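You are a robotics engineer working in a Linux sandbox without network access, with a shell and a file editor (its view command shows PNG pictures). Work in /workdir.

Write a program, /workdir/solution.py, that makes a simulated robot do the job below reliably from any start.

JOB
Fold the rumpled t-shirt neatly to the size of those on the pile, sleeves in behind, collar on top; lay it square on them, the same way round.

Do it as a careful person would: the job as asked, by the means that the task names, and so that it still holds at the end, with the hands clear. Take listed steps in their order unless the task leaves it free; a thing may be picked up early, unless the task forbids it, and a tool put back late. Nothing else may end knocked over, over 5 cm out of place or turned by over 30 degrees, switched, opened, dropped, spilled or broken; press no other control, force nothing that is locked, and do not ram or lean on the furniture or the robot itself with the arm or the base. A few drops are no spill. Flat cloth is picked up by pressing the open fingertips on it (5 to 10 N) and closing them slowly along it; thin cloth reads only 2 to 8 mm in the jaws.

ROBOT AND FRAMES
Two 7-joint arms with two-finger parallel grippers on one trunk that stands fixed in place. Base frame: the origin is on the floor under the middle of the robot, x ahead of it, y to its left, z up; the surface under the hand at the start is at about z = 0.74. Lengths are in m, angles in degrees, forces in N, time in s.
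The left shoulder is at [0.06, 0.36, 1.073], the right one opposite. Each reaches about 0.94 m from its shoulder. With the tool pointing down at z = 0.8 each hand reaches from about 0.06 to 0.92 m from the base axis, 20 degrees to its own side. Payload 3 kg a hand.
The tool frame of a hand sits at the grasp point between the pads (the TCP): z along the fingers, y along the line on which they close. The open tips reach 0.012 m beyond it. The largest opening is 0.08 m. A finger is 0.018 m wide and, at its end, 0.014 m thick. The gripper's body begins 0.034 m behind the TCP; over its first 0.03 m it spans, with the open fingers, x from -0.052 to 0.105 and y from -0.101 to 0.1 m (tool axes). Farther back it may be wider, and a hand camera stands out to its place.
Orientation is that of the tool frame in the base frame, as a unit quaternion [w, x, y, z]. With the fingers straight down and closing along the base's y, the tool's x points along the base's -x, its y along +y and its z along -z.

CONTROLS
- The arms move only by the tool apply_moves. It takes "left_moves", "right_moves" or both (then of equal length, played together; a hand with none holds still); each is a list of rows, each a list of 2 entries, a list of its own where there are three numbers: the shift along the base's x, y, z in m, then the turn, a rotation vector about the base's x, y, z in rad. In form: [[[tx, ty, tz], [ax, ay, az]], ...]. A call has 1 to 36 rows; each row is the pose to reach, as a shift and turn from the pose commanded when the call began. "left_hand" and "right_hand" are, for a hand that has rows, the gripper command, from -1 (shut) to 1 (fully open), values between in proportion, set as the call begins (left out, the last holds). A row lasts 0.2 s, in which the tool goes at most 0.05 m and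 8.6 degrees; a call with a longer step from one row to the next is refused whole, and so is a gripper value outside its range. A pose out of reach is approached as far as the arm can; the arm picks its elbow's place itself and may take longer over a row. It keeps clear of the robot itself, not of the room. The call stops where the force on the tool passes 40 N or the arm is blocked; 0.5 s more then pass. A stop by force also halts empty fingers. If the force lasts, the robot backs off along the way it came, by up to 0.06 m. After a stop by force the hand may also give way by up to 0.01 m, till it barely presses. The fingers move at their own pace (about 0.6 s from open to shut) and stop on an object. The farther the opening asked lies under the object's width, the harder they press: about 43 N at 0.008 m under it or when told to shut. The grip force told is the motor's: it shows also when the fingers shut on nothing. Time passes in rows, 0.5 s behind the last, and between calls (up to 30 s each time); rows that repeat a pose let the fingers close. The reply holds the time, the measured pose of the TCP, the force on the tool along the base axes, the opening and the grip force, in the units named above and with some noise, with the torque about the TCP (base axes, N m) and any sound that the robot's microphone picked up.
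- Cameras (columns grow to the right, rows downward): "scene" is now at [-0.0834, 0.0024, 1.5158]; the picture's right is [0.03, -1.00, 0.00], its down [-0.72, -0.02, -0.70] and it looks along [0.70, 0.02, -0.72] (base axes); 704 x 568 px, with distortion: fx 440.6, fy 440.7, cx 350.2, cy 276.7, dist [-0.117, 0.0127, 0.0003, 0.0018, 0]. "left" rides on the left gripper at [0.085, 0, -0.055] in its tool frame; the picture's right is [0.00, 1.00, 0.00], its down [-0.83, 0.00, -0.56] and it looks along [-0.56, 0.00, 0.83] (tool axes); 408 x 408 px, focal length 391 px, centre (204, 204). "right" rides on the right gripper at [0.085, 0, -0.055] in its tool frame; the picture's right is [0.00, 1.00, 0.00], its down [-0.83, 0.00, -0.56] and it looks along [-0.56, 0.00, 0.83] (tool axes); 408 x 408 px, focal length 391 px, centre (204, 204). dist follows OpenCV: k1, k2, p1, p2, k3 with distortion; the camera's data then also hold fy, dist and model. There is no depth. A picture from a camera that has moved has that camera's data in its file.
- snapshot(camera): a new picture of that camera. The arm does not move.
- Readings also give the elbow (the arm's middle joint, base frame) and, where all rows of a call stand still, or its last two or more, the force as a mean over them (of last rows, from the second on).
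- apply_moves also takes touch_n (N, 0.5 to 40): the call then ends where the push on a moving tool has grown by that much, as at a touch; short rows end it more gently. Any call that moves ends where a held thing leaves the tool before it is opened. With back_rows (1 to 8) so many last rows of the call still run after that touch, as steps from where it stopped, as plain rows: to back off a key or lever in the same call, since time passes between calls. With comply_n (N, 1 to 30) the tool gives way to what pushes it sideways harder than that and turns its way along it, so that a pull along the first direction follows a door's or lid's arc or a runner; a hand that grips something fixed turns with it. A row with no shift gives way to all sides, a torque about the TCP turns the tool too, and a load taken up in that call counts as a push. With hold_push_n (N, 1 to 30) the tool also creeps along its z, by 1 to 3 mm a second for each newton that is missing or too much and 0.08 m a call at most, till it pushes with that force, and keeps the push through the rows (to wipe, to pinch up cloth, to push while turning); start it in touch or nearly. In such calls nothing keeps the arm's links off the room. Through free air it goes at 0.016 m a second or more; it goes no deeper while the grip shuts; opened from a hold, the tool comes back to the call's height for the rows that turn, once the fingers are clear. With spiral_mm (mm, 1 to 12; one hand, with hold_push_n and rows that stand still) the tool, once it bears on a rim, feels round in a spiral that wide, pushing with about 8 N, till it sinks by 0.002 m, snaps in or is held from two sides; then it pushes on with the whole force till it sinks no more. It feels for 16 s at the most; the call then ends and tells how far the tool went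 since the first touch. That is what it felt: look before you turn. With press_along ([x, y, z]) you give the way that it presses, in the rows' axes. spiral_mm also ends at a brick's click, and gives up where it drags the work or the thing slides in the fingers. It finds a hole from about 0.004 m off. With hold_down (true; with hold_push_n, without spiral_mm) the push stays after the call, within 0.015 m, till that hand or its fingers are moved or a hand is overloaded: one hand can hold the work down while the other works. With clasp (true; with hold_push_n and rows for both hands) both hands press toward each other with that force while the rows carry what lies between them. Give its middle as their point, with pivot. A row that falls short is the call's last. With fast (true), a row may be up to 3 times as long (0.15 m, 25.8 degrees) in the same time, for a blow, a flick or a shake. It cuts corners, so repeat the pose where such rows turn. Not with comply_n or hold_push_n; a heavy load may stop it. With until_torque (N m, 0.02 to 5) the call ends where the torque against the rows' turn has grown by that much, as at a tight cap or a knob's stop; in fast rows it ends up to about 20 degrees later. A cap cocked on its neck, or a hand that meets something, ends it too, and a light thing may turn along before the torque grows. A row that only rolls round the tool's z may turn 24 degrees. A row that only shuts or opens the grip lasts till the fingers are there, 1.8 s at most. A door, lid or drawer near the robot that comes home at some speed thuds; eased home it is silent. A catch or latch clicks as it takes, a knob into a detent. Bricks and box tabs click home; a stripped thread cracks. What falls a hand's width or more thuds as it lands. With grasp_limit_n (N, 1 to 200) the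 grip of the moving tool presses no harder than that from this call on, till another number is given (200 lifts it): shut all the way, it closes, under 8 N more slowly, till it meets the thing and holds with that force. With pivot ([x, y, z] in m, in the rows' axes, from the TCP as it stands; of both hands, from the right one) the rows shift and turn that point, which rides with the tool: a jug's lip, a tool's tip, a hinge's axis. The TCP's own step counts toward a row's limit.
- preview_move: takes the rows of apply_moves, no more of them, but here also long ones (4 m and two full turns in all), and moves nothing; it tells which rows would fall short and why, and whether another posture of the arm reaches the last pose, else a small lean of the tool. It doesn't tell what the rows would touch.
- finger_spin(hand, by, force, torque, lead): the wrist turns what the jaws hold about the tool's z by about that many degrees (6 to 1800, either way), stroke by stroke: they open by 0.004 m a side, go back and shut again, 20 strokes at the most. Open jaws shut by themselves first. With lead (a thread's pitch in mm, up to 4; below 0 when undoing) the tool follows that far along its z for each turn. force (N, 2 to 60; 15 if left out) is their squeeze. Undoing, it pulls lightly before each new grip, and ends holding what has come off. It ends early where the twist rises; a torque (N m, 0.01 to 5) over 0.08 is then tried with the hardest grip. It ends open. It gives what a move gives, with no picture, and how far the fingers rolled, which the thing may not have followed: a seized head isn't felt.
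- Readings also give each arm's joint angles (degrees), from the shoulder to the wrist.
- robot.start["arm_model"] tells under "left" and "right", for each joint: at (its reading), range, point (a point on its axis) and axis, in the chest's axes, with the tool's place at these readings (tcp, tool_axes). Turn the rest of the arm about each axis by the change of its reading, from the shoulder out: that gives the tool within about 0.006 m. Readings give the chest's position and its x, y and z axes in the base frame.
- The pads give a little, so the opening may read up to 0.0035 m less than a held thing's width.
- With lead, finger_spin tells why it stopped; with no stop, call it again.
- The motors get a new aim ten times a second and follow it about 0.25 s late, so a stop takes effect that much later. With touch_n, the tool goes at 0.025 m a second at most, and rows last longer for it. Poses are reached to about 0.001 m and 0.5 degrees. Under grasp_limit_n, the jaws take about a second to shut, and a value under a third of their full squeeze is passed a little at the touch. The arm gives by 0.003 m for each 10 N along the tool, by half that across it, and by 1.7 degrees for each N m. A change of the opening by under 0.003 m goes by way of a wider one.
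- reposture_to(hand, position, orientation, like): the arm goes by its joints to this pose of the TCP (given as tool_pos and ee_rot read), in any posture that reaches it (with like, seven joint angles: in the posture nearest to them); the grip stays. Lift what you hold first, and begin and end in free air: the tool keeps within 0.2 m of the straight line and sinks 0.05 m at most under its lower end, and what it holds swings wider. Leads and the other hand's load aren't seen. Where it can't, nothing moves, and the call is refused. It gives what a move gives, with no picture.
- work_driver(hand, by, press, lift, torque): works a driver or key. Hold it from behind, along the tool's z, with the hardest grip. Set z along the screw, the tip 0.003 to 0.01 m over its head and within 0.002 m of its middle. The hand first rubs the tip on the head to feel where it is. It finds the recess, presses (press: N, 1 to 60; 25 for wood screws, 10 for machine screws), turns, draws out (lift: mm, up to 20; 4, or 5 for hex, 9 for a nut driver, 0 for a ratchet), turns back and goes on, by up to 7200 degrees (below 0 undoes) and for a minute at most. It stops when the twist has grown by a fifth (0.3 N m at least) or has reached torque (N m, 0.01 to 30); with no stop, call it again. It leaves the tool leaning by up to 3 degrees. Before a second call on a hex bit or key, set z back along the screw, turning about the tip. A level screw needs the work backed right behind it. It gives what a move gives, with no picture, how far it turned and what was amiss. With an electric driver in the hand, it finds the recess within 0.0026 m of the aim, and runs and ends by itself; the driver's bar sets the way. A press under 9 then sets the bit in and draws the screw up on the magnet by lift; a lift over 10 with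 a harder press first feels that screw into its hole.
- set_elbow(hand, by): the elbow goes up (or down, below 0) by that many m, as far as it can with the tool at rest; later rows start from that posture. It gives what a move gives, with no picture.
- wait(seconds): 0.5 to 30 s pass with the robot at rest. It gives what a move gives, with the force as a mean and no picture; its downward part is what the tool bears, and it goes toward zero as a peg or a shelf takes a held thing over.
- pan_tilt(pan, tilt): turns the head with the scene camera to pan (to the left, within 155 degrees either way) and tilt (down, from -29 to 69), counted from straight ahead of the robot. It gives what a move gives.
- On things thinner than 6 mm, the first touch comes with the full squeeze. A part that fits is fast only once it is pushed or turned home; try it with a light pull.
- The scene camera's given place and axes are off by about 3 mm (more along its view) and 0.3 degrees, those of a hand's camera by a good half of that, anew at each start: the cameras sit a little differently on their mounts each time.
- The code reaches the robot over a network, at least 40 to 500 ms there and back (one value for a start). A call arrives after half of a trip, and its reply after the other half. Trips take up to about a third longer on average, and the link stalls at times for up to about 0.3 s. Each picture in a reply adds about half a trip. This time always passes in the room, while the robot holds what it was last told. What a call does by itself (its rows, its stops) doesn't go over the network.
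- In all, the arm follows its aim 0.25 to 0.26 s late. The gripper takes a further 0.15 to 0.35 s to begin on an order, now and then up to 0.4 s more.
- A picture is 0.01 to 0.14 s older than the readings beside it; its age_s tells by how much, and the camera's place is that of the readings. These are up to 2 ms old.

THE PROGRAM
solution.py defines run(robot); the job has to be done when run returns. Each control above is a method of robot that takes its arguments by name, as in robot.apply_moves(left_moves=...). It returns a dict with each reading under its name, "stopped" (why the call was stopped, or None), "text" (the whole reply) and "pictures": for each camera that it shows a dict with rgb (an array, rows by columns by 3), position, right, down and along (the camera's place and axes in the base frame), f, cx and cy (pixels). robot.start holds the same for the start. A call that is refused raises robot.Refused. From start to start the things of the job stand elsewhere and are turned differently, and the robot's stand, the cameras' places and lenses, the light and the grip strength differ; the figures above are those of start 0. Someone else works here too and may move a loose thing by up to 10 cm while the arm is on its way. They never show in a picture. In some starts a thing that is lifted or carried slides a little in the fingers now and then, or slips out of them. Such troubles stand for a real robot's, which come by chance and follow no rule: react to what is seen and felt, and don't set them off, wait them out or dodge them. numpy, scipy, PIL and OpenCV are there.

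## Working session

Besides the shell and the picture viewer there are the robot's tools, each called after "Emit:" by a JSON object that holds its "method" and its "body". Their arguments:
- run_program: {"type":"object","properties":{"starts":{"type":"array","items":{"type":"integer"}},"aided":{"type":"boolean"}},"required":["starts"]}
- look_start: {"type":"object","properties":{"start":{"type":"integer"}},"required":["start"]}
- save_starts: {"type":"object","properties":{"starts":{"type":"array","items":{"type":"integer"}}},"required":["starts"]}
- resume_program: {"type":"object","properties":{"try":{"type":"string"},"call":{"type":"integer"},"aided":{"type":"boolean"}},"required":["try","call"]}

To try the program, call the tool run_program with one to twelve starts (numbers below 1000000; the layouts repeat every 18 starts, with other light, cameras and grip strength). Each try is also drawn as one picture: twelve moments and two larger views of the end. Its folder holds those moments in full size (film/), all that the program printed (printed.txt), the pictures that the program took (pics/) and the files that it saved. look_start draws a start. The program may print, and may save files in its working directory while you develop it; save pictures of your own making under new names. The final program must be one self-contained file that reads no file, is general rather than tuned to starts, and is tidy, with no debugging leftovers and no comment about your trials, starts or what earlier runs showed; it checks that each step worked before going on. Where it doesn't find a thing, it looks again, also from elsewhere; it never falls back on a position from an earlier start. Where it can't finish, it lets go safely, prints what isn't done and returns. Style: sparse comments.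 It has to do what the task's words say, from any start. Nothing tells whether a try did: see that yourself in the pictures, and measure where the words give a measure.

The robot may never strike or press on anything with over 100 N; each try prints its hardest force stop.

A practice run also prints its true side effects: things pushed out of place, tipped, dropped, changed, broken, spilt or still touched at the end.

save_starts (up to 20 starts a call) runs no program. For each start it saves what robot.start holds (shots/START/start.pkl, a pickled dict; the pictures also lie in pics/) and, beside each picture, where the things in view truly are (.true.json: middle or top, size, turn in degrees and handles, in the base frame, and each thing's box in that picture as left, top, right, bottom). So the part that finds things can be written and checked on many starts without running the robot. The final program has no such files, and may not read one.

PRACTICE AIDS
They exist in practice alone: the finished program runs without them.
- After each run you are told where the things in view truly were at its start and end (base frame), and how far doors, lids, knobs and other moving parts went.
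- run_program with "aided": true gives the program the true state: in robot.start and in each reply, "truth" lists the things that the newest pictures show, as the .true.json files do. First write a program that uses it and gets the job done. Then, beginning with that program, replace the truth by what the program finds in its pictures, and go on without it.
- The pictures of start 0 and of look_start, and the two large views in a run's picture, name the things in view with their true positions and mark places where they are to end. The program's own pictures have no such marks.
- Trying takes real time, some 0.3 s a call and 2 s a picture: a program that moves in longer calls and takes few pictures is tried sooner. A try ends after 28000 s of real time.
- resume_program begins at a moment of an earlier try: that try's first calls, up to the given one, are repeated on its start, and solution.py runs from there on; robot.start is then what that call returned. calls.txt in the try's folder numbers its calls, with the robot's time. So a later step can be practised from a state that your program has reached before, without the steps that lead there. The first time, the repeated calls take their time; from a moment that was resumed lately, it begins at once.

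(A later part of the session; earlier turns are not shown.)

```bash
cd /workdir; sed -n 1,330p dev/p3_job.py
```

```text
# ---------------------------------------------------------------- the work place

JAWS = 0.042
HANG_Z = TABLE_Z + 0.53
NEAREST_X = 0.36


class Bench:
    """What the cameras tell of the table, and the hands' basic moves on it."""

    def __init__(self, robot):
        self.arms = Arms(robot)
        self.pile, self.middle, self.searches = None, 0.0, 0

    def look_elsewhere(self):
        self.searches += 1
        for hand in HANDS:
            self.stand_aside(hand)
        self.arms.call("pan_tilt", pan=(0, -25, 25)[self.searches % 3], tilt=46)

    def find_room(self):
        """Find the pile, the table's front edge and the free strip beside the pile."""
        cam = self.arms.picture("scene")
        layout, _ = folded_shirt(View(cam, TABLE_Z + 0.03))
        centre = layout.place(FOLDED.centre)
        view = View(cam)
        r, g, b = np.moveaxis(view.rgb + 2, -1, 0)
        wood = view.seen & (r - b > 0.1 * (r + b)) & (r > g) & ~grow(view.cloth, 0.01) & (GRID.real < centre.real)
        share = wood[:, np.abs(GRID[0].imag - centre.imag - 0.3) < 0.2].mean(1)
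        if share.max() < 0.3:
            raise Unseen("the table's edge was not found")
        self.edge = GRID[np.flatnonzero(share > 0.5 * share.max())[-1], 0].real
        self.middle = centre.imag + 0.38
        self.park()
        self.measure_pile(centre)

    def look_down(self, hand, point, z, slant):
        """A close picture from the hand's camera, from straight above or at a slant."""
        yaw = -90 * SIDE[hand]
        pose = Pose(0, 0, yaw, (slant - 27) * toward(yaw))
        tcp = xyz(point, z) - pose.rotation.apply(CAMERA + 0.42 * SIGHT)
        self.arms.move({hand: leaning(hand, pose.but(p=flat(tcp), z=tcp[2]))}, slack=0.08)
        return self.arms.picture(hand)

    def top_view(self, point):
        """A view from above on the level of the print near this point, and that level."""
        hand = min(HANDS, key=lambda h: abs(point - flat(SHOULDER[h])))
        z, suns, slopes = TABLE_Z + 0.04, [], []
        for slant in (27, 0):
            cam = self.look_down(hand, point, z, slant)
            near = [sun for sun, _ in View(cam, z).suns() if abs(sun - point) < 0.16]
            if not near:
                raise Unseen("no print shows on the pile")
            suns.append(min(near, key=lambda sun: abs(sun - point)))
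            slopes.append((flat(cam["position"]) - suns[-1]) / (cam["position"][2] - z))
        peek(self, "top", hand)
        z += dot(suns[0] - suns[1], slopes[1] - slopes[0]) / abs(slopes[1] - slopes[0]) ** 2
        if not TABLE_Z < z < TABLE_Z + 0.15:
            raise Trouble("the two views of the pile do not agree")
        return View(cam, z), z

    def measure_pile(self, point):
        view, self.pile_z = self.top_view(point)
        layout, self.sun = folded_shirt(view)
        self.pile, self.sun_area = Box(layout), area(view.print & layout.mask)
        self.middle = self.pile.corners(0).imag.max() + 0.28
        self.park()
        self.arms.call("pan_tilt", pan=heading(complex(self.edge + 0.3, self.middle - 0.12)), tilt=46)
        self.scene_error = 0j
        self.scene_error = self.pile_shift(self.arms.picture("scene")) or 0j
        note("pile", self.pile_z, self.pile.centre, heading(self.pile.axis), self.pile.width, self.pile.length, self.sun, self.sun_area, self.scene_error, self.edge, self.middle)

    @property
    def near_line(self):
        """Where a shirt drawn toward the robot ends: on the table, and with its far side in reach."""
        farthest = np.sqrt(max(0.8 ** 2 - (abs(self.middle) + 0.17) ** 2, 0)) - 0.29
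        return max(min(max(self.edge + 0.03, NEAREST_X + 0.05), farthest), self.edge + 0.02, NEAREST_X + 0.01)

    def pile_shift(self, cam):
        """How far the scene camera sees the pile's print from where it was measured; None if it is hidden."""
        view = View({**cam, "usable": np.ones_like(cam["usable"])}, self.pile_z)
        shifts = [sun - self.sun - self.scene_error for sun, size in view.suns() if size > 0.7 * self.sun_area]
        return min((shift for shift in shifts if abs(shift) < 0.125), key=abs, default=None)

    def pile_mask(self, cam):
        """Where the pile stands or hides the table from this camera."""
        corners, eye = self.pile.corners(0.012), flat(cam["position"])
        shadow = eye + (corners - eye) * (cam["position"][2] - TABLE_Z) / (cam["position"][2] - self.pile_z)
        hull = cv2.convexHull(pairs(np.append(corners, shadow)).astype(np.float32))[:, 0]
        return paint(hull[:, 0] + 1j * hull[:, 1])

    def parked(self, hand):
        return leaning(hand, Pose(complex(self.edge + 0.24, self.middle + 0.26 * SIDE[hand]), 1.14, -90 * SIDE[hand]))

    def park(self, hands=HANDS):
        arms = self.arms
        raised = apart({h: arms.pose(h).but(z=max(arms.pose(h).z, TABLE_Z + 0.12)) for h in hands})
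        arms.move(raised, {h: self.parked(h) for h in hands}, opening=dict.fromkeys(hands, JAWS), slack=0.05)
        for hand in hands:
            arms.unwind(hand)

    def stand_aside(self, hand):
        y = max(self.middle + 0.42, 0.5) if hand == "left" else min(self.middle - 0.45, -0.56)
        self.arms.move({hand: Pose(complex(0.48, y), 1.14, -90 * SIDE[hand])}, opening={hand: JAWS}, slack=0.05)

    def survey(self, cameras=("scene", *HANDS)):
        """The shirt's footprint: what no camera shows as bare table."""
        views = [View(self.arms.picture(name)) for name in cameras]
        cloth = np.any([v.cloth for v in views], 0)
        for name, v in zip(cameras, views):
            cloth &= ~v.seen | grow(v.cloth, 0.006 if name == "scene" else 0.002)
        self.views, self.cloth = views, cloth
        beside = (GRID.real > self.edge - 0.04) & (np.abs(GRID.imag - self.middle) < 0.48) & ~self.pile_mask(views[0].cam)
        parts = blobs(grow(grow(cloth & beside, -0.004), 0.004), 0.015)
        if not parts:
            raise Unseen("the shirt was not found")
        self.shirt = cloth & beside & grow(parts[0], 0.006)
        self.print = max((v.print & self.shirt for v in views), key=area)
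        return self.shirt

    def clears_pile(self, pose):
        body = np.vstack([pose.body(), pose.position + pose.rotation.apply([[0, y, TIP] for y in (-0.04, 0, 0.04)])])
        z = (body[:, 0] + 1j * body[:, 1] - self.pile.centre) / self.pile.axis
        over = (np.abs(z.real) < self.pile.length / 2 + 0.015) & (np.abs(z.imag) < self.pile.width / 2 + 0.015)
        return not np.any(over & (body[:, 2] < self.pile_z + 0.001))

    def pinch_poses(self, hand, point, closing, play):
        """(cost, pose) for the ways in which this hand can set both fingertips round a point."""
        found = []
        for off, flip, lean in itertools.product(np.arange(-play, play + 1, 15), (0, 180), (0, 7, 14, -10, -20, -30)):
            yaw = wrist_yaw(hand, heading(closing) + 90 + off + flip)
            pose = Pose(point, TABLE_Z + TIP, yaw, lean * toward(yaw))
            twist = abs(yaw - heading(point - flat(SHOULDER[hand])) + 45 * SIDE[hand])
            if twist < 150 and span(hand, pose.but(z=pose.z + 0.03)) < ARM_SPAN and self.clears_pile(pose):
                found.append((abs(off) / 20 + abs(lean) / 30 + max(0, twist - 60) / 90, pose))
        return sorted(found, key=lambda f: f[0])[:24]

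    def pinch_plans(self, spots, play=30, cost=0.0, **facts):
        """Ways to pinch {hand: (point, closing direction)}, each with its cost and poses."""
        if min(point.real for point, _ in spots.values()) < max(self.edge + 0.01, NEAREST_X - 0.03):
            return []
        choices = itertools.product(*[self.pinch_poses(hand, *spot, play) for hand, spot in spots.items()])
        return [dict(facts, cost=cost + sum(f[0] for f in choice), poses=dict(zip(spots, [f[1] for f in choice])))
                for choice in choices]

    def pair_plans(self, a, b, closing=None, play=30, cost=0.0, **facts):
        """Ways to pinch two points, one with each hand; by default the jaws close across the line between them."""
        closing = closing or 1j * (a - b)
        return [plan for left, right in ((a, b), (b, a)) if unit(left - right).imag > -0.35
                for plan in self.pinch_plans({"left": (left, closing), "right": (right, closing)}, play,
                                             cost + 1 - unit(left - right).imag, **facts)]

    def best_plan(self, plans, then=lambda poses: []):
        """The cheapest plan that the arms can follow, with the stops that come after the pinch."""
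        routes = ((plan, [plan["poses"], *then(plan["poses"])]) for plan in sorted(plans, key=lambda plan: plan["cost"])
                  if feasible(plan["poses"]))
        for plan, route in itertools.islice((r for r in routes if all(map(feasible, r[1]))), 10):
            if self.arms.can(*approach(plan["poses"]), *route):
                return plan
            note("preview refused", [(h, p.p, p.yaw, p.lean) for h, p in plan["poses"].items()])
        return None

    def drift(self, hand, point):
        """How far the cloth round a point lies from where the survey had it."""
        view = View(self.arms.picture(hand))
        window = view.seen & (np.abs(GRID - point) < 0.06) & ~self.pile_mask(view.cam)
        rows, cols = np.nonzero(window)
        if area(window) < 0.002:
            return 0j
        misses = {complex(a, b): np.mean(view.cloth[window] != self.cloth[np.clip(rows - a, 0, len(GRID) - 1), cols - b])
                  for a in range(-10, 11) for b in range(-10, 11)}
        best = min(misses, key=lambda s: misses[s] + 0.0004 * abs(s) ** 2)
        note("drift", hand, best * CELL, round(misses[best], 3), round(misses[0j], 3))
        if misses[best] > 0.2:
            raise Trouble("the cloth is not where it was seen")
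        return best * CELL

    def touch(self, poses, opening=JAWS):
        """Set the open fingertips on the cloth and press."""
        arms = self.arms
        if len(poses) == 1 and not arms.shut:
            self.stand_aside(OTHER[next(iter(poses))])
        arms.move(*approach(poses), opening=dict.fromkeys(poses, opening), slack=0.03)
        poses = {h: p.but(p=p.p + self.drift(h, p.p)) if p.z < self.pile_z else p for h, p in poses.items()}
        arms.move(*[{h: p.but(z=p.z + gap) for h, p in poses.items()} for gap in (0.04, 0.013)], step=0.035)
        for _ in range(6):
            arms.stand(poses, 6, hold_push_n=6)
            if all(arms.push(h) > 2.5 for h in poses):
                return
        raise Trouble("the fingertips met nothing")

    def pinch(self, poses):
        """Pinch the cloth; gives the poses of the hands that hold it."""
        self.touch(poses)
        self.arms.stand(poses, 5, dict.fromkeys(poses, 0), hold_push_n=6)
        if not all(self.arms.holds(h) for h in poses):
            raise Trouble("the fingers shut on nothing")
        return {h: self.arms.pose(h) for h in poses}

    def let_go(self, hands, sweep=0j):
        """Open, brush the held edge down in the direction of sweep, and rise."""
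        arms = self.arms
        arms.stand(hands, 2, dict.fromkeys(hands, JAWS))
        swept = above({h: arms.pose(h).but(p=arms.pose(h).p + sweep) for h in hands}, 0)
        arms.move(swept, above(swept, 0.07), step=0.02, slack=0.05)


# ---------------------------------------------------------------- spreading

class Spreader(Bench):
    """Hangs the shirt from ever better points until it lies flat, print up."""
    passes = 0

    def trail(self, hand):
        """Hang the shirt from one hand and trail it out across the free strip."""
        side, x = SIDE[hand], self.edge + 0.16
        first, last = (max(self.middle, 0) + y for y in (-0.26, 0.26)) if side > 0 else (self.middle + 0.2, self.middle - 0.22)
        start, yaw = self.arms.pose(hand), -90 * side
        route = [start.but(z=max(start.z, TABLE_Z + 0.2)), Pose(complex(x, first), HANG_Z + 0.05, yaw),
                 Pose(complex(x, first + 0.04 * side), HANG_Z - 0.08, yaw), Pose(complex(x, last), TABLE_Z + 0.12, yaw)]
        self.arms.move(*[{hand: leaning(hand, p)} for p in route], slack=0.06)

    def take_corner(self):
        centre, plans = GRID[self.shirt].mean(), []
        for (point, inward, turn), hand in itertools.product(Outline.of(self.shirt).corners(25), HANDS):
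            cost = 3.3 * ((hand == "right") - min(turn, 90) / 45 - abs(point - centre) / 0.05)
            plans += self.pinch_plans({hand: (point + 0.02 * inward, inward)}, 75, cost)
        plan = self.best_plan(plans)
        if not plan:
            raise Trouble("no corner of the shirt is in reach")
        self.pinch(plan["poses"])
        return next(iter(plan["poses"]))

    def take_tip(self, hand):
        """Pinch the end of the shirt that trails farthest from the other hand."""
        self.arms.move({hand: self.parked(hand)}, slack=0.05)
        held, plans = self.arms.pose(OTHER[hand]).p, []
        for point, inward, turn in Outline.of(self.survey(("scene", hand))).corners(35):
            if abs(point - held) > 0.27:
                cost = -100 * abs(point - held) - 0.05 * min(turn, 90)
                plans += self.pinch_plans({hand: (point + 0.018 * inward, 1j * (held - point))}, 75, cost)
        plan = self.best_plan(plans)
        if not plan:
            raise Trouble("the trailing tip is out of reach")
        draw(self, "tip", [plan["poses"][hand].p])
        self.pinch(plan["poses"])

    def hang(self, taut, top):
        """Lift what both hands hold and pull it taut; gives how far they are apart."""
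        arms = self.arms
        now = {h: arms.pose(h) for h in HANDS}
        between = now["left"].p - now["right"].p
        centre, width, across = now["right"].p + between / 2, abs(between) - 0.015, unit(between)
        spot, low = complex(max(self.edge + 0.08, NEAREST_X + 0.05), self.middle), TABLE_Z + 0.14
        route = [{h: leaning(h, p.but(p=p.p - 0.007 * SIDE[h] * across, z=low)) for h, p in now.items()}]
        route += [level(centre + s * (spot - centre), low + s * (top - low), width, across=across * (1j / across) ** s)
                  for s in (0.33, 0.67, 1)]
        arms.move(*route, slack=0.04)
        reached = arms.move(level(spot, top, taut), step=0.008, touch_n=2.0, slack=0.05)
        peek(self, "hang")
        note("hang", taut, abs(arms.pose("left").p - arms.pose("right").p), reached)
        return abs(arms.pose("left").p - arms.pose("right").p) - (0 if reached else 0.006)

    def hanging(self):
        """How far the shirt hangs down from the hands, and whether its print faces the robot."""
        x, y, top = (self.arms.position("left") + self.arms.position("right")) / 2
        ys, zs = np.meshgrid(y + np.arange(-0.2, 0.2, CELL), np.arange(top, TABLE_Z, -CELL))
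        rgb, seen = sample(self.arms.picture("scene"), np.dstack([np.full_like(ys, x), ys, zs]))
        teal, yellow = colours(rgb)
        parts = blobs(solid(teal & seen), 0.01)
        if not parts:
            return LENGTH, True
        shown = set_in(yellow, teal) & (np.abs(ys - y) < 0.16) & (top - zs < 0.36)
        note("hanging", CELL * np.flatnonzero(parts[0].any(1))[-1], area(shown))
        return CELL * np.flatnonzero(parts[0].any(1))[-1], area(shown) > 0.001

    def farthest(self, width, z, wanted):
        """The point of the strip, up to the wanted x, to which both hands can take an edge at this height."""
        for x in np.arange(wanted, NEAREST_X + 0.25, -0.01):
            if feasible(level(complex(x + 0.02, self.middle), z, width)):
                break
        return complex(x, self.middle)

    def lay_away(self, width, depth):
        """Draw the hanging shirt out away from the robot; the side that faced the robot ends up on top."""
        near = complex(NEAREST_X, self.middle)
        far = self.farthest(width, TABLE_Z + 0.03, max(depth, 0.25) + max(NEAREST_X + 0.04, self.edge + 0.02))
        touch = TABLE_Z + max(depth + 0.01 - np.clip(self.edge - NEAREST_X, 0, 0.05), 0.2)
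        note("lay_away", far, depth)
        self.arms.move(level(near, self.arms.pose("left").z, width), level(near, touch, width),
                       level(far - 0.08, TABLE_Z + 0.07, width, 0), level(far, TABLE_Z + 0.022, width, 0),
                       step=0.04, slack=0.04)
        self.let_go(HANDS, 0.035)

    def lay_toward(self, width, depth, sweep=0.035):
        """Draw the hanging shirt out toward the robot; the side that faced away ends up on top."""
        near, clear = complex(self.near_line, self.middle), TABLE_Z + depth + 0.04
        far = self.farthest(width, clear, near.real + depth + 0.12)
        touch = TABLE_Z + min(depth, (far - near).real)
        note("lay_toward", near, far, depth)
        self.arms.move(level(far - 0.06, clear, width), *[level(far, clear, width)] * 3, level(far, touch, width),
                       level(near + 0.08, TABLE_Z + 0.07, width, 0), level(near, TABLE_Z + 0.022, width, 0),
                       step=0.04, slack=0.04)
        self.let_go(HANDS, -sweep)

    def edge_plans(self, layout):
        """Plans to take the shirt by a side or by the hem, as far as their corners show."""
        plans, hems, wide = [], {}, layout.covers(BODY_PANEL) > 0.88
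        for side in (1, -1):
            hem, armpit, tip, shoulder = (mirrored(CUT[name], side) for name in ("hem", "armpit", "sleeve", "shoulder"))
            hems[side] = layout.corner("hem", side)
            low = hems[side] or layout.nearest(hem)
            tops = [(layout.corner("sleeve", side) or layout.nearest(tip), tip, 0.45, 0)]
            if wide:
                # Hung from its shoulder the shirt is square; every third time, the sleeve is drawn out instead.
                top = layout.rim(armpit - 0.007j * side, 1) - 0.006 * layout.axis
                tops.append((top, shoulder, 0.4, -3 if self.passes % 3 else 3))
            inward = -1j * side * layout.axis
            awkward = 2 * (wide and (inward.real > 0) != (area(self.print) > 0.001))
            for top, ideal, depth, cost in tops:
                errors = abs(low - layout.place(hem)), abs(top - layout.place(ideal))
                if max(errors) < 0.07 and layout.shows(hem, armpit) > 0.35:
                    along = unit(top - low)
                    ends = low + along * (0.016 - 0.003j * side), top - along * (0.006 + 0.012j * side)
                    taut = max(abs(ends[0] - ends[1]) + 0.006, abs(ideal - hem) - 0.015)
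                    plans += self.pair_plans(*ends, cost=cost + awkward + 40 * sum(errors), taut=taut, depth=depth)
        if None not in hems.values() and not wide:
            along = unit(hems[1] - hems[-1])
```

```bash
cd /workdir; sed -n 331,640p dev/p3_job.py
```

```text
            ends = [hems[side] - 0.016 * side * along + 0.003 * layout.axis for side in (1, -1)]
            plans += self.pair_plans(*ends, cost=4, taut=2 * CUT["hem"].imag - 0.026, depth=LENGTH)
        return plans

    def spread(self, layout):
        plan = layout.score > 0.3 and self.best_plan(self.edge_plans(layout))
        if plan:
            note("STEP edge", plan["cost"], plan["taut"], plan["depth"])
            self.pinch(plan["poses"])
            self.passes += 1
            width, depth = self.hang(plan["taut"], TABLE_Z + plan["depth"] + 0.07), plan["depth"]
            room = self.farthest(width, TABLE_Z + 0.03, 1.0).real - max(self.edge - 0.07, NEAREST_X - 0.03)
            lay = self.lay_away if self.hanging()[1] and room > depth else self.lay_toward
            lay(width, depth)
        else:
            note("STEP ends")
            hand = self.take_corner()
            self.trail(hand)
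            self.take_tip(OTHER[hand])
            self.lay_away(self.hang(0.56, HANG_Z), self.hanging()[0])

    def put_down(self):
        """Lay whatever the hands still hold on the free strip and open them."""
        arms = self.arms
        held = [h for h in HANDS if arms.holds(h)]
        with contextlib.suppress(Trouble):
            if held and arms.pose(held[0]).z > TABLE_Z + 0.15:
                if len(held) == 1:
                    self.stand_aside(OTHER[held[0]])
                    self.trail(held[0])
                else:
                    width = abs(arms.pose("left").p - arms.pose("right").p)
                    arms.move(level(complex(self.edge + 0.2, self.middle), arms.pose("left").z, width), slack=0.1)
        with contextlib.suppress(Trouble):
            held = [h for h in HANDS if arms.holds(h)]
            if held:
                arms.move({h: leaning(h, arms.pose(h).but(z=min(arms.pose(h).z, TABLE_Z + 0.09))) for h in held}, slack=0.1)
        with contextlib.suppress(Trouble):
            if arms.shut:
                self.let_go(list(arms.shut))


# ---------------------------------------------------------------- folding

def arc(poses, travel, height):
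    """Stops that carry each held edge by its travel, over a crease half way."""
    route = []
    for angle in np.radians(np.arange(20, 181, 20)):
        s, rise = (1 - np.cos(angle)) / 2, abs(np.sin(angle)) ** 0.7
        lifts = {h: rise * min(0.42 * abs(travel(p.p)), height) + 0.014 * s for h, p in poses.items()}
        route.append(spaced({h: leaning(h, p.but(p=p.p + s * travel(p.p), z=p.z + lifts[h])) for h, p in poses.items()}))
    return route


class Job(Spreader):
    def __init__(self, robot):
        super().__init__(robot)
        self.folds, self.repeats, self.axis = 0, 0, None

    @property
    def half(self):
        return self.pile.width / 2 + 0.003

    def crease_plans(self, layout):
        """Plans to take the shirt, flat and print up, on the line of the far side's fold."""
        side = -np.sign(layout.axis.imag)
        hem, top = (layout.rim(complex(0.2, side * (self.half + out)), end) for end, out in ((-1, 0.004), (1, 0.008)))
        lies_flat = layout.covers(BODY_PANEL) > 0.93 and layout.excess() < 0.003 and area(self.print) > 0.6 * self.sun_area
        ends_show = abs(layout.local(hem).real) < 0.015 and abs(top - hem) > 0.385 and layout.covers(SLEEVES[side]) > 0.4
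        note("crease?", lies_flat, ends_show, layout.local(hem).real, abs(top - hem), layout.covers(SLEEVES[side]), layout.corner("hem", side, 0.02))
        if not (lies_flat and ends_show and (layout.corner("hem", side, 0.02) or self.passes > 3)):
            return []
        return [plan for plan in self.pair_plans(hem + 0.014 * layout.axis, top - 0.016 * layout.axis)
                if side * dot(plan["poses"]["left"].p - plan["poses"]["right"].p, layout.axis) < 0]

    def fold_first_side(self, layout):
        """Hang the shirt from the crease, so that the flap falls against its back, and lay it down on its front."""
        plan = self.best_plan(self.crease_plans(layout))
        if not plan:
            return self.spread(layout)
        note("STEP crease", plan["cost"])
        depth = CUT["sleeve"].imag + self.half
        self.pinch(plan["poses"])
        self.folds = 1
        self.lay_toward(self.hang(0.395, TABLE_Z + depth + 0.07), depth, 0.025)

    def turn_over(self, plans, travel, height):
        """Pinch by the best of the plans and lay the held edge down where travel takes it."""
        plan = self.best_plan(plans, lambda poses: arc(poses, travel, height))
        if not plan:
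            raise Trouble("the next fold is out of reach")
        note("STEP turn", self.folds, plan["cost"], [(h, p.p, p.yaw, p.lean) for h, p in plan["poses"].items()])
        held = self.pinch(plan["poses"])
        self.folds += 1
        self.arms.move(*arc(held, travel, height), step=0.03, slack=0.025)
        self.let_go(list(held), 0.03 * unit(travel(next(iter(held.values())).p)))

    def fold_second_side(self, layout):
        side = np.sign(layout.shape.centre.imag)
        inward = -1j * side * layout.axis
        hem = layout.rim(layout.local(layout.rim(0.1 + 0.14j * side, -1)).real + 0.016, 1j * side)
        sleeve = layout.corner("sleeve", side, 0.05) or layout.rim(CUT["sleeve"].real, 1j * side)
        first = np.mean([abs(layout.local(layout.rim(x, -1j * side)).imag) for x in (0.08, 0.16, 0.24, 0.32)])
        crease = layout.place(1j * side * (1.5 * self.half - first / 2))
        plans = self.pair_plans(hem + 0.002 * inward, sleeve + 0.01 * inward, inward, 45)
        plans += self.pair_plans(hem + 0.002 * inward, layout.rim(0.29 + 0.18j * side, 1) - 0.012 * layout.axis, inward, 45, 5)
        # The pinch draws the shirt toward the hands, and the bend takes up some cloth.
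        self.turn_over(plans, lambda p: inward * (2 * dot(crease - p, inward) - 0.044), 0.09)

    def fold_in_half(self, layout):
        """Lay the hem on the shoulders, by its two corners or else by its middle."""
        left, right = (layout.local(layout.rim(0.03, 1j * side)).imag - 0.016 * side for side in (1, -1))
        a, b, middle = (layout.rim(complex(0.1, y), -1) + inset * layout.axis
                        for y, inset in ((left, 0.006), (right, 0.006), ((left + right) / 2, 0.014)))
        plans = self.pair_plans(a, b, layout.axis, 15)
        for hand in HANDS:
            plans += self.pinch_plans({hand: (middle, layout.axis)}, 15, 10)
        shoulders = layout.place(0.394)
        self.turn_over(plans, lambda p: layout.axis * dot(shoulders - p, layout.axis), 0.12)

    def swivel(self, box):
        """Press on the folded shirt and turn it on the table until its collar points to the robot."""
        turn = heading(-self.pile.axis / box.axis)
        goal = complex(max(self.edge + 0.15, NEAREST_X + 0.1), np.clip(0, self.middle - 0.06, self.middle + 0.05))

        def turned(poses):
            return [{h: p.but(p=p.p + goal - box.centre, yaw=p.yaw + turn) for h, p in poses.items()}]

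        plans = [plan for hand in HANDS for plan in self.pinch_plans({hand: (box.centre, 1j * box.axis)}, 90)
                 if plan["poses"][hand].lean == 0 and abs(plan["poses"][hand].yaw + turn + 70 * SIDE[hand]) < 110]
        plan = self.best_plan(plans, turned)
        if not plan:
            raise Trouble("the folded shirt is out of reach")
        note("STEP swivel", turn, [(h, p.p, p.yaw) for h, p in plan["poses"].items()])
        self.touch(plan["poses"], 0.08)
        self.axis = -self.pile.axis
        self.arms.move(*turned({h: self.arms.pose(h) for h in plan["poses"]}), step=0.015, hold_push_n=4)
        self.arms.move(above({h: self.arms.pose(h) for h in plan["poses"]}, 0.07))

    def lift_route(self, poses, box):
        """Stops that raise the folded shirt by its fold and turn its print away from the robot."""
        between, drop = poses["left"].p - poses["right"].p, box.length - 0.012
        route = [above({h: p.but(p=p.p + 0.6 * drop * (1 - np.cos(a)) * box.axis) for h, p in poses.items()}, drop * np.sin(a))
                 for a in np.radians((20, 45, 70, 90))]
        centre, across = np.mean([p.p for p in route[-1].values()]), unit(between)
        return route + [level(centre, self.pile_z + drop + 0.045, abs(between), across=across * (1j / across) ** s)
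                        for s in (0.3, 0.65, 1)]

    def lay_route(self, width, box, short):
        """Stops that lay the hanging shirt on the pile, or so much short of it toward the free strip."""
        axis, drop = self.pile.axis, box.length - 0.012
        rest = self.pile.centre + axis * (1j * short - box.length / 2 + 0.014)
        path = [(0.8, drop + 0.045), (1, drop + 0.045), (1, drop + 0.045), (1, drop + 0.005), (0.75, 0.75 * drop + 0.008),
                (0.5, 0.5 * drop + 0.01), (0.25, 0.25 * drop + 0.015), (0, 0.032)]
        return [level(rest + s * (drop + 0.01) * axis, self.pile_z + z, width, across=1j * axis) for s, z in path]

    def shortfall(self, width, box):
        """How far beside the pile the shirt has to be laid for both hands to reach."""
        for short in (0, *np.arange(0.03, 0.16, 0.01)):
            if all(map(feasible, self.lay_route(width, box, short - 0.005))):
                break
        return short

    def carry(self, layout):
        """Carry the folded shirt by both ends of its fold, which keeps it flat."""
        box = Box(layout)
        note("package", box.width, box.length, heading(box.axis), area(self.shirt))
        peek(self, "package", "left")
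        across = -1j * box.axis
        spots = {h: (box.fold + 0.004 * box.axis + SIDE[h] * across * (box.width / 2 - 0.018), box.axis) for h in HANDS}
        plans = [plan for plan in self.pinch_plans(spots, 0)
                 if all(abs(p.yaw - heading(across / 1j) + 90 * SIDE[h]) < 1 for h, p in plan["poses"].items())]
        plan = self.best_plan(plans, lambda poses: self.lift_route(poses, box))
        if not plan or across.real < -0.7:
            return self.swivel(box)
        note("STEP carry", plan["cost"], [(h, p.p, p.yaw, p.lean) for h, p in plan["poses"].items()])
        held = self.pinch(plan["poses"])
        width = abs(held["left"].p - held["right"].p) + 0.003
        self.arms.move(*self.lift_route(held, box), step=0.03, slack=0.03)
        peek(self, "lifted")
        shift = self.pile_shift(self.arms.picture("scene"))
        if shift and abs(shift) > 0.008:
            self.pile.fold += shift
            self.sun += shift
        short = self.shortfall(width, box)
        while short < 0.15 and not self.arms.can(*self.lay_route(width, box, short)):
            short = max(short + 0.015, 0.03)
        note("shift", shift, "short", short)
        self.folds, self.package = 4, box
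        route = self.lay_route(width, box, short)
        self.arms.move(*route[:3], step=0.03, slack=0.02)
        peek(self, "over")
        self.arms.move(*route[3:], step=0.03, slack=0.02)
        self.let_go(HANDS, -0.025 * self.pile.axis)
        if short:
            self.park()
            peek(self, "short", "scene", "right")
            self.nudge(1j * short)

    def pinch_on_pile(self, point, closing):
        hand = min(HANDS, key=lambda h: abs(point - flat(SHOULDER[h])))
        yaws = [wrist_yaw(hand, heading(closing) + turn) for turn in (90, -90)]
        yaw = min(yaws, key=lambda yaw: abs(yaw + 70 * SIDE[hand]))
        return self.pinch({hand: Pose(point, self.pile_z + TIP + 0.02, yaw)})

    def nudge(self, offset):
        """Draw the shirt onto the pile's middle by the edge that leads; offset is in the pile's axes."""
        if abs(offset.imag) > abs(offset.real):
            lead, reach = -1j * np.sign(offset.imag), self.package.width / 2 - 0.006
        else:
            lead, reach = -np.sign(offset.real), self.package.length / 2 - 0.012
        axis = self.pile.axis
        note("STEP nudge", offset)
        (hand, start), = self.pinch_on_pile(self.pile.centre + axis * (offset + reach * lead), axis * lead).items()
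        # Closing has already drawn the cloth on by most of half the jaws' opening.
        raised, end = start.but(z=start.z + 0.02), start.p - axis * (offset + 0.015 * lead)
        self.arms.move({hand: raised}, {hand: raised.but(p=end)}, {hand: start.but(p=end, z=start.z + 0.01)}, step=0.015)
        peek(self, "nudged")
        self.let_go([hand], 0.02 * axis * lead)

    def inspect(self):
        """Look at the shirt on the pile; True if it lies smooth, square and the same way round."""
        self.park()
        view, z = self.top_view(self.pile.centre)
        sun, size = min(view.suns(), key=lambda s: abs(s[0] - self.sun))
        mask = next(b for b in blobs(view.cloth, 0.001) if b[cells(sun)])
        local = (GRID[mask] - self.pile.centre) / self.pile.axis
        lo, hi = (complex(*np.percentile(pairs(local), q, 0)) for q in (0.5, 99.5))
        beyond = area(mask & ~paint(self.pile.corners(0.018)))
        note("FINAL", z - self.pile_z, (sun - self.sun) / self.pile.axis, lo, hi, round(beyond, 4), size / self.sun_area)
        return True

    def recognise(self, folds):
        """The shirt's layout if it lies as it should after so many folds."""
        if folds == 1:
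            layouts = [Layout(self.shirt, FLAT.sides_in(self.half, [side])) for side in (1, -1)]
        else:
            layouts = [Layout(self.shirt, FLAT.sides_in(self.half) if folds == 2 else FOLDED, self.axis)]
        layout = max(layouts, key=lambda f: f.match)
        note("check", folds, layout.match, layout.misfit(), area(self.print), heading(layout.axis),
             [round(abs(layout.rim(x, 1j) - layout.rim(x, -1j)), 3) for x in (0.03, 0.1, 0.2, 0.3, 0.37)])
        draw(self, f"fold{folds}", [], layout)
        return layout if layout.misfit() < (0.021 if self.passes < 6 else 0.03) and area(self.print) < 0.002 else None

    def step(self):
        """Look, and do the next thing; True when the job is done."""
        if self.pile is None:
            self.find_room()
        if self.folds == 4:
            self.inspect()
            self.park()
            return True
        self.park()
        shift = self.pile_shift(self.arms.picture("scene"))
        if shift and abs(shift) > 0.012:
            note("pile moved", shift)
            self.measure_pile(self.pile.centre + shift)
        self.survey()
        before = self.folds
        for folds in (before, before - 1):
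            layout = folds > 0 and self.repeats < 3 and self.recognise(folds)
            if layout:
                self.folds, self.axis = folds, layout.axis
                self.repeats += 1
                (self.fold_second_side, self.fold_in_half, self.carry)[folds - 1](layout)
                self.repeats = 0
                return False
        self.folds = self.repeats = 0
        layout = Layout(self.shirt)
        note("layout", layout.score, layout.match, layout.covers(BODY_PANEL), layout.excess(), area(self.print))
        draw(self, "survey", [c[0] for c in layout.corners], layout)
        self.fold_first_side(layout)
        return False


def run(robot):
    job = Job(robot)
    for _ in range(16):
        try:
            if job.step():
                return
        except Trouble as why:
            note("TROUBLE", why)
            job.put_down()
            if isinstance(why, Unseen):
                with contextlib.suppress(Trouble):
                    job.look_elsewhere()
        if job.arms.now["clock"] > 230 and job.folds == 0 or job.arms.now["clock"] > 400:
            return
```

```bash
cd /workdir; ls runs | tail -15; for s in 36 45; do echo == $s; grep -n -B8 -A6 -i "force" runs/018_start$s/log.txt | cut -c1-330 | head -40; done
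```

```text
017_start5
017_start6
017_start8
018_start36
018_start37
018_start39
018_start41
018_start42
018_start44
018_start45
018_start47
018_start48
018_start51
018_start52
018_start53
== 36
28-[28] previ t=None real=3   l:[0.55, 0.306, 0.863] w=1.9 F=[0.2, -0.5, -1.0] e=[0.21, 0.35, 1.37] r:[0.632, -0.216, 1.143] w=42.0 F=[-0.2, 0.0, 0.4] e=[0.17, -0.34, 1.38]
29-draw 3 tip after call 28
30-[29] apply t=47.1 real=23   l:[0.551, 0.306, 0.863] w=1.9 F=[-0.2, -0.1, 0.5] e=[0.21, 0.35, 1.37] r:[0.599, -0.041, 0.854] w=42.0 F=[0.3, 0.5, 0.6] e=[0.27, -0.27, 1.3]
31-drift right (0.002+0j) 0.008 0.012
32-[31] apply t=48.9 real=12   l:[0.55, 0.306, 0.863] w=1.9 F=[-0.6, 1.0, 0.6] e=[0.21, 0.35, 1.37] r:[0.598, -0.045, 0.766] w=42.0 F=[0.0, 1.2, 0.3] e=[0.3, -0.25, 1.26]
33-[32] apply t=50.7 real=15   l:[0.55, 0.306, 0.863] w=1.9 F=[-0.5, -0.6, -0.4] e=[0.21, 0.35, 1.37] r:[0.598, -0.044, 0.754] w=41.9 F=[-0.8, -0.3, 5.8] e=[0.31, -0.25, 1.25]
34-[33] apply t=57.1 real=49   l:[0.55, 0.306, 0.863] w=1.9 F=[0.0, -0.9, 0.4] e=[0.21, 0.35, 1.37] r:[0.598, -0.044, 0.754] w=4.2 F=[-0.3, 0.1, 6.2] e=[0.31, -0.25, 1.25]
35-[34] apply t=60.8 real=33   l:[0.472, 0.214, 1.271] w=1.9 F=[0.2, 0.1, -0.5] e=[0.01, 0.35, 1.4] r:[0.469, -0.124, 1.268] w=4.2 F=[-0.1, 0.0, -1.1] e=[0.04, -0.35, 1.4]
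36:[35] apply t=63.7 real=25 stopped in row 7 (right hand): the force on the tool changed by as muc  l:[0.47, 0.259, 1.272] w=1.9 F=[-0.4, -1.1, -1.3] e=[0.0, 0.36, 1.39] r:[0.469, -0.171, 1.269] w=4.2 F=[-0.3, 1.6, 0.4] e=[0.02, -0.35, 1.4]
37-hang 0.56 0.429 False
38-hanging 0.292 0.0
39-lay_away (0.702+0.045j) 0.292
40-[38] apply t=69.2 real=50   l:[0.704, 0.26, 0.765] w=2.0 F=[-0.4, -1.7, 1.8] e=[0.34, 0.33, 1.24] r:[0.702, -0.164, 0.766] w=4.2 F=[0.5, 1.2, 0.9] e=[0.34, -0.3, 1.23]
41-[39] apply t=70.6 real=12   l:[0.703, 0.261, 0.762] w=41.9 F=[-0.7, 0.9, -0.6] e=[0.34, 0.33, 1.24] r:[0.703, -0.165, 0.765] w=42.0 F=[-0.4, -0.4, -0.3] e=[0.34, -0.3, 1.23]
42-[40] apply t=72.5 real=11   l:[0.738, 0.258, 0.832] w=41.9 F=[0.1, 0.2, -1.4] e=[0.33, 0.34, 1.26] r:[0.737, -0.167, 0.834] w=42.0 F=[0.4, 0.3, -0.4] e=[0.33, -0.31, 1.24]
--
48-crease? False False -0.003 0.207 0.0 (0.553+0.306j)
49-[46] previ t=None real=1   l:[0.631, 0.307, 1.143] w=41.9 F=[-0.3, -0.3, -0.4] e=[0.15, 0.35, 1.39] r:[0.632, -0.215, 1.141] w=42.0 F=[-0.7, 0.2, 0.6] e=[0.17, -0.34, 1.38]
50-STEP edge 1.932 0.326 0.45
51-[47] apply t=80.9 real=2   l:[0.453, 0.015, 0.851] w=41.9 F=[-0.1, 0.1, -0.8] e=[0.21, 0.27, 1.35] r:[0.711, -0.171, 0.855] w=42.0 F=[0.1, 0.9, 0.4] e=[0.32, -0.32, 1.27]
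52-drift left (-0.002-0.002j) 0.01 0.028
53-drift right 0.002j 0.016 0.016
54-[50] apply t=84.1 real=7   l:[0.454, 0.015, 0.768] w=41.9 F=[-0.1, -0.4, -0.2] e=[0.26, 0.24, 1.31] r:[0.716, -0.168, 0.765] w=42.0 F=[0.8, 0.6, 0.0] e=[0.35, -0.32, 1.22]
55-[51] apply t=85.9 real=12   l:[0.455, 0.015, 0.754] w=42.0 F=[-1.1, 0.4, 4.0] e=[0.27, 0.24, 1.3] r:[0.716, -0.168, 0.752] w=42.2 F=[-1.7, 0.3, 3.9] e=[0.35, -0.32, 1.21]
56:[52] apply t=87.1 real=14 stopped in row 1 (right hand): the force on the tool passed its limit   l:[0.456, 0.015, 0.755] w=2.7 F=[0.7, 0.3, 1.3] e=[0.27, 0.24, 1.29] r:[0.716, -0.168, 0.752] w=22.8 F=[-0.9, -0.5, 1.7] e=[0.35, -0.32, 1.21]
57-[53] apply t=91.5 real=38   l:[0.471, 0.195, 1.261] w=2.7 F=[-0.2, -0.4, -1.1] e=[0.02, 0.37, 1.4] r:[0.47, -0.108, 1.262] w=23.0 F=[0.0, -0.6, 0.5] e=[0.04, -0.33, 1.4]
58-[54] apply t=92.8 real=8   l:[0.47, 0.209, 1.263] w=2.7 F=[0.7, 0.3, -1.1] e=[0.02, 0.37, 1.4] r:[0.47, -0.118, 1.262] w=23.0 F=[0.5, 0.2, -0.2] e=[0.03, -0.33, 1.4]
59-hang 0.326 0.327 True
60-hanging 0.488 0.001
61-lay_toward (0.42+0.045j) (0.91+0.045j) 0.45
62-[57] apply t=101.0 real=62   l:[0.446, 0.208, 0.781] w=2.5 F=[0.2, 0.1, -0.7] e=[0.22, 0.29, 1.35] r:[0.448, -0.117, 0.779] w=23.0 F=[0.4, -0.1, -0.1] e=[0.24, -0.29, 1.33]
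--
83-[78] previ t=None real=4   l:[0.547, 0.303, 0.863] w=3.2 F=[0.0, -0.6, -0.3] e=[0.2, 0.33, 1.37] r:[0.627, -0.214, 1.14] w=42.3 F=[0.3, 0.4, 1.0] e=[0.16, -0.34, 1.38]
84-draw 8 tip after call 78
85-[79] apply t=139.5 real=20   l:[0.547, 0.303, 0.863] w=3.2 F=[0.0, 0.2, -0.2] e=[0.2, 0.33, 1.37] r:[0.559, -0.077, 0.853] w=42.3 F=[-0.1, -0.3, -0.8] e=[0.25, -0.29, 1.33]
86-drift right 0j 0.017 0.017
87-[81] apply t=141.3 real=12   l:[0.547, 0.303, 0.863] w=3.2 F=[-0.5, -0.8, -0.3] e=[0.2, 0.33, 1.37] r:[0.555, -0.078, 0.768] w=42.3 F=[-0.3, -0.1, 1.3] e=[0.29, -0.27, 1.29]
88-[82] apply t=143.1 real=15   l:[0.547, 0.303, 0.863] w=3.2 F=[0.4, 0.8, 0.2] e=[0.2, 0.33, 1.37] r:[0.555, -0.078, 0.755] w=41.8 F=[0.0, 0.7, 4.5] e=[0.3, -0.27, 1.28]
89-[83] apply t=149.5 real=49   l:[0.547, 0.303, 0.863] w=3.2 F=[0.5, 0.2, 0.1] e=[0.2, 0.33, 1.37] r:[0.556, -0.078, 0.754] w=3.9 F=[0.4, 1.6, 5.1] e=[0.3, -0.27, 1.28]
90-[84] apply t=152.9 real=28   l:[0.468, 0.23, 1.269] w=3.2 F=[-1.0, -1.2, 1.0] e=[0.01, 0.38, 1.4] r:[0.468, -0.14, 1.27] w=2.8 F=[-0.1, 0.5, -0.3] e=[0.03, -0.34, 1.4]
== 45
28-[28] previ t=None real=4   l:[0.604, 0.26, 0.863] w=2.3 F=[0.2, -0.4, 0.7] e=[0.24, 0.34, 1.34] r:[0.682, -0.272, 1.14] w=42.1 F=[-0.6, -0.1, 0.3] e=[0.21, -0.34, 1.36]
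29-draw 3 tip after call 28
30-[29] apply t=47.2 real=19   l:[0.604, 0.259, 0.863] w=2.3 F=[-1.2, -0.1, 0.3] e=[0.24, 0.34, 1.34] r:[0.617, -0.095, 0.853] w=42.1 F=[-0.2, 0.4, -0.7] e=[0.28, -0.29, 1.31]
31-drift right (-0.002+0j) 0.009 0.026
32-[31] apply t=49.1 real=11   l:[0.604, 0.26, 0.863] w=2.3 F=[0.1, 0.0, -0.1] e=[0.24, 0.34, 1.34] r:[0.614, -0.095, 0.767] w=42.1 F=[-0.8, 0.7, 1.0] e=[0.31, -0.27, 1.26]
33-[32] apply t=51.0 real=13   l:[0.604, 0.26, 0.863] w=2.3 F=[0.5, -0.6, -0.3] e=[0.24, 0.34, 1.34] r:[0.615, -0.095, 0.754] w=42.1 F=[-1.2, -0.1, 4.4] e=[0.31, -0.27, 1.25]
34-[33] apply t=57.5 real=44   l:[0.604, 0.26, 0.863] w=2.3 F=[-0.1, -1.0, -0.6] e=[0.24, 0.34, 1.34] r:[0.616, -0.095, 0.754] w=5.1 F=[0.1, 0.9, 5.4] e=[0.32, -0.27, 1.25]
35-[34] apply t=61.1 real=34   l:[0.524, 0.161, 1.272] w=2.3 F=[0.1, 0.2, 0.2] e=[0.07, 0.34, 1.4] r:[0.523, -0.181, 1.268] w=4.7 F=[-0.1, 0.0, -0.4] e=[0.07, -0.34, 1.4]
36:[35] apply t=63.8 real=20 stopped in row 7 (right hand): the force on the tool changed by as muc  l:[0.524, 0.201, 1.272] w=2.3 F=[-0.1, -2.2, -0.3] e=[0.06, 0.34, 1.4] r:[0.522, -0.222, 1.27] w=4.7 F=[0.0, 1.3, -0.7] e=[0.06, -0.35, 1.4]
37-hang 0.56 0.423 False
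38-hanging 0.27 0.0
39-lay_away (0.734-0.01j) 0.27
40-[38] apply t=70.1 real=52   l:[0.734, 0.199, 0.766] w=1.9 F=[-0.7, -0.9, 1.4] e=[0.35, 0.32, 1.21] r:[0.734, -0.218, 0.765] w=4.7 F=[-0.2, 1.9, 0.3] e=[0.35, -0.33, 1.22]
41-[39] apply t=71.6 real=15   l:[0.734, 0.199, 0.765] w=42.1 F=[0.8, -0.3, 0.6] e=[0.35, 0.32, 1.21] r:[0.734, -0.218, 0.764] w=41.5 F=[0.4, -0.4, 0.2] e=[0.35, -0.32, 1.22]
42-[40] apply t=73.5 real=11   l:[0.769, 0.198, 0.834] w=42.1 F=[-0.9, -0.5, -0.2] e=[0.35, 0.32, 1.22] r:[0.77, -0.219, 0.835] w=41.5 F=[-0.5, -0.4, -0.4] e=[0.35, -0.33, 1.23]
--
49-[46] previ t=None real=1   l:[0.685, 0.251, 1.14] w=42.1 F=[-0.1, -0.2, -0.6] e=[0.21, 0.35, 1.36] r:[0.682, -0.27, 1.139] w=41.5 F=[0.4, 0.3, -1.0] e=[0.21, -0.35, 1.36]
50-STEP edge 1.865 0.321 0.45
51-[47] apply t=80.7 real=1   l:[0.497, -0.043, 0.854] w=42.1 F=[0.1, 0.7, 0.4] e=[0.24, 0.24, 1.32] r:[0.76, -0.219, 0.854] w=41.5 F=[-0.9, -0.2, 1.2] e=[0.34, -0.34, 1.24]
52-drift left (-0.004+0.004j) 0.01 0.033
53-drift right (-0.002+0j) 0.016 0.023
54-[50] apply t=83.4 real=3   l:[0.493, -0.038, 0.768] w=42.1 F=[-0.2, -0.2, 0.1] e=[0.27, 0.22, 1.28] r:[0.757, -0.217, 0.767] w=41.5 F=[0.2, -0.1, -0.1] e=[0.36, -0.34, 1.2]
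55-[51] apply t=85.2 real=9   l:[0.493, -0.039, 0.755] w=42.1 F=[-0.4, 0.6, 3.9] e=[0.28, 0.22, 1.27] r:[0.756, -0.217, 0.752] w=41.7 F=[-0.8, -1.4, 0.9] e=[0.37, -0.34, 1.18]
56-[52] apply t=87.1 real=12   l:[0.493, -0.039, 0.755] w=42.1 F=[-0.3, -0.2, 5.7] e=[0.28, 0.22, 1.27] r:[0.756, -0.217, 0.752] w=41.8 F=[-1.9, -0.1, 6.5] e=[0.37, -0.34, 1.18]
57:[53] apply t=88.2 real=13 stopped in row 1 (right hand): the force on the tool passed its limit   l:[0.494, -0.038, 0.755] w=2.8 F=[-0.5, 0.7, 2.6] e=[0.28, 0.22, 1.27] r:[0.757, -0.216, 0.752] w=3.1 F=[-0.8, 0.6, 0.6] e=[0.37, -0.34, 1.18]
58-[54] apply t=91.9 real=42   l:[0.523, 0.142, 1.262] w=2.5 F=[1.4, 0.4, -0.4] e=[0.08, 0.34, 1.4] r:[0.524, -0.163, 1.262] w=3.2 F=[-0.7, 1.1, 0.0] e=[0.07, -0.33, 1.4]
59-[55] apply t=93.0 real=11   l:[0.525, 0.149, 1.261] w=2.5 F=[0.3, -0.4, -0.8] e=[0.08, 0.34, 1.4] r:[0.524, -0.17, 1.262] w=3.2 F=[-0.2, 0.2, -0.5] e=[0.07, -0.33, 1.4]
60-hang 0.321 0.319 True
61-hanging 0.45 0.0
62-lay_toward (0.474-0.01j) (0.924-0.01j) 0.45
63-[58] apply t=101.4 real=69   l:[0.5, 0.149, 0.78] w=2.5 F=[0.5, -0.7, -0.2] e=[0.25, 0.28, 1.33] r:[0.5, -0.17, 0.78] w=2.9 F=[0.0, -0.5, -0.3] e=[0.26, -0.31, 1.33]
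```

```bash
cd /workdir; cat dev/sum.sh; cat dev/lg.py; cat dev/mont.py; cat dev/ed.py; ls runs/018_start36
```

```text
#!/bin/bash
# sum.sh RUN [pattern]
for d in $(ls -d /workdir/runs/$1_start* | sort -V); do echo "== ${d##*/}"; python3 /workdir/dev/lg.py $d 1 | grep -Ev "${2:-^room|^lay |^layout|^pick|^hang}" | sed -E 's/ real=[0-9]+//; s/ F=\[[^]]*\]//g' | cut -c1-170; done
import sys,re
for l in open(sys.argv[1]+'/log.txt'):
    l=re.sub(r' e=\[[^\]]*\]','',l.rstrip()); l=re.sub(r'the force on the tool ','',l); l=l.replace('  ',' ').replace(', ',',')
    if len(sys.argv)>2 and l.startswith('[') and not re.search('limit|short|blocked|left the|sound',l): continue
    if len(sys.argv)>2 and (l.startswith('drift') or l.startswith('draw') or 'previ' in l): continue
    print(l[:230])
import sys,cv2,numpy as np
out,cols,size=sys.argv[1],int(sys.argv[2]),int(sys.argv[3])
ims=[]
for f in sys.argv[4:]:
    im=cv2.imread(f); s=size/im.shape[1]
    im=cv2.resize(im,None,fx=s,fy=s,interpolation=cv2.INTER_CUBIC if s>1 else cv2.INTER_AREA)
    cv2.putText(im,f.split('/')[-1][:-4],(3,14),0,0.45,(0,0,255),1); ims.append(im)
H=max(i.shape[0] for i in ims)
ims=[cv2.copyMakeBorder(i,0,H-i.shape[0],0,size-i.shape[1],0) for i in ims]
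while len(ims)%cols: ims.append(ims[0]*0)
cv2.imwrite(out,np.vstack([np.hstack(ims[i:i+cols]) for i in range(0,len(ims),cols)]))
def sub(path, old, new):
    s=open(path).read(); assert s.count(old)==1,(path,old,s.count(old)); open(path,'w').write(s.replace(old,new))
def between(path, a, b, new):
    s=open(path).read(); i=s.index(a); j=s.index(b,i) if b else len(s); open(path,'w').write(s[:i]+new+s[j:])
P1,P2,P3,P9='/workdir/dev/p1_core.py','/workdir/dev/p2_arms.py','/workdir/dev/p3_job.py','/workdir/dev/p9_debug.py'
calls.txt
d01_top_right.png
d02_survey.npz
d02_survey.png
d03_tip.npz
d03_tip.png
d04_hang_scene.png
d05_survey.npz
d05_survey.png
d06_hang_scene.png
d07_survey.npz
d07_survey.png
d08_tip.npz
d08_tip.png
d09_hang_scene.png
d10_survey.npz
d10_survey.png
d11_hang_scene.png
d12_survey.npz
d12_survey.png
d13_hang_scene.png
d14_fold1.npz
d14_fold1.png
d15_fold2.npz
d15_fold2.png
d16_fold3.npz
d16_fold3.png
d17_package_left.png
d18_fold3.npz
d18_fold3.png
d19_package_left.png
d20_lifted_scene.png
d21_over_scene.png
d22_top_right.png
film
film.png
log.txt
pics
printed.txt
solution.py
```

```bash
cd /workdir; cat runs/018_start36/printed.txt | tail -5; sed -n 50,54p runs/018_start36/calls.txt | cut -c1-400; ls runs/018_start36/pics | head -60 | tr '\n' ' '; grep -h "passed its limit" runs/*/log.txt | cut -c1-260
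```

```text
50 84.1 s apply_moves
51 85.9 s apply_moves
52 87.1 s apply_moves
53 91.5 s apply_moves
54 92.8 s apply_moves
000_left.json 000_left.png 000_right.json 000_right.png 000_scene.json 000_scene.png 001_scene.json 001_scene.png 005_right.json 005_right.png 007_right.json 007_right.png 008_right.json 008_right.png 012_scene.json 012_scene.png 014_scene.json 014_scene.png 015_scene.json 015_scene.png 016_left.json 016_left.png 017_right.json 017_right.png 022_left.json 022_left.png 031_scene.json 031_scene.png 032_right.json 032_right.png 035_right.json 035_right.png 044_scene.json 044_scene.png 045_scene.json 045_scene.png 052_scene.json 052_scene.png 053_scene.json 053_scene.png 054_left.json 054_left.png 055_right.json 055_right.png 059_left.json 059_left.png 060_right.json 060_right.png 068_scene.json 068_scene.png 069_scene.json 069_scene.png 077_scene.json 077_scene.png 078_scene.json 078_scene.png 079_left.json 079_left.png 080_right.json 080_right.png [61] apply t=152.4 real=6 stopped in row 5 (left hand): the force on the tool passed its limit a  l:[0.703, -0.218, 0.755] w=46.5 F=[0.9, 0.4, 0.6] e=[0.3, 0.14, 1.04] r:[0.499, -0.45, 1.141] w=45.7 F=[0.0, -0.2, -0.5] e=[0.02, -0.38, 1.4]
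[63] apply t=156.0 real=4 stopped in row 1 (left hand): the force on the tool passed its limit a  l:[0.704, -0.22, 0.755] w=19.6 F=[-0.3, 1.8, 2.3] e=[0.29, 0.14, 1.03] r:[0.499, -0.45, 1.141] w=45.7 F=[0.2, -0.5, -0.4] e=[0.02, -0.38, 1.4]
[55] apply t=95.5 real=8 stopped in row 1 (left hand): the force on the tool passed its limit a  l:[0.888, 0.194, 0.755] w=1.8 F=[-2.0, -0.1, 4.1] e=[0.38, 0.29, 1.07] r:[0.875, -0.091, 0.76] w=3.9 F=[-0.8, 0.3, 1.6] e=[0.38, -0.3, 1.06]
[20] apply t=43.5 real=11 stopped in row 1 (right hand): the force on the tool passed its limit   l:[0.508, 0.615, 0.858] w=3.6 F=[0.9, -0.7, 0.0] e=[0.22, 0.4, 1.35] r:[0.579, 0.254, 0.754] w=4.6 F=[-2.6, -0.8, 1.0] e=[0.3, -0.14, 1.1]
[28] apply t=45.6 real=14 stopped in row 3 (right hand): the force on the tool passed its limit   l:[0.503, 0.302, 0.858] w=2.9 F=[0.8, -0.5, -0.8] e=[0.18, 0.35, 1.38] r:[0.566, -0.066, 0.752] w=4.4 F=[1.4, 0.2, 0.4] e=[0.3, -0.25, 1.27]
[52] apply t=87.1 real=14 stopped in row 1 (right hand): the force on the tool passed its limit   l:[0.456, 0.015, 0.755] w=2.7 F=[0.7, 0.3, 1.3] e=[0.27, 0.24, 1.29] r:[0.716, -0.168, 0.752] w=22.8 F=[-0.9, -0.5, 1.7] e=[0.35, -0.32, 1.21]
[53] apply t=88.2 real=13 stopped in row 1 (right hand): the force on the tool passed its limit   l:[0.494, -0.038, 0.755] w=2.8 F=[-0.5, 0.7, 2.6] e=[0.28, 0.22, 1.27] r:[0.757, -0.216, 0.752] w=3.1 F=[-0.8, 0.6, 0.6] e=[0.37, -0.34, 1.18]
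```

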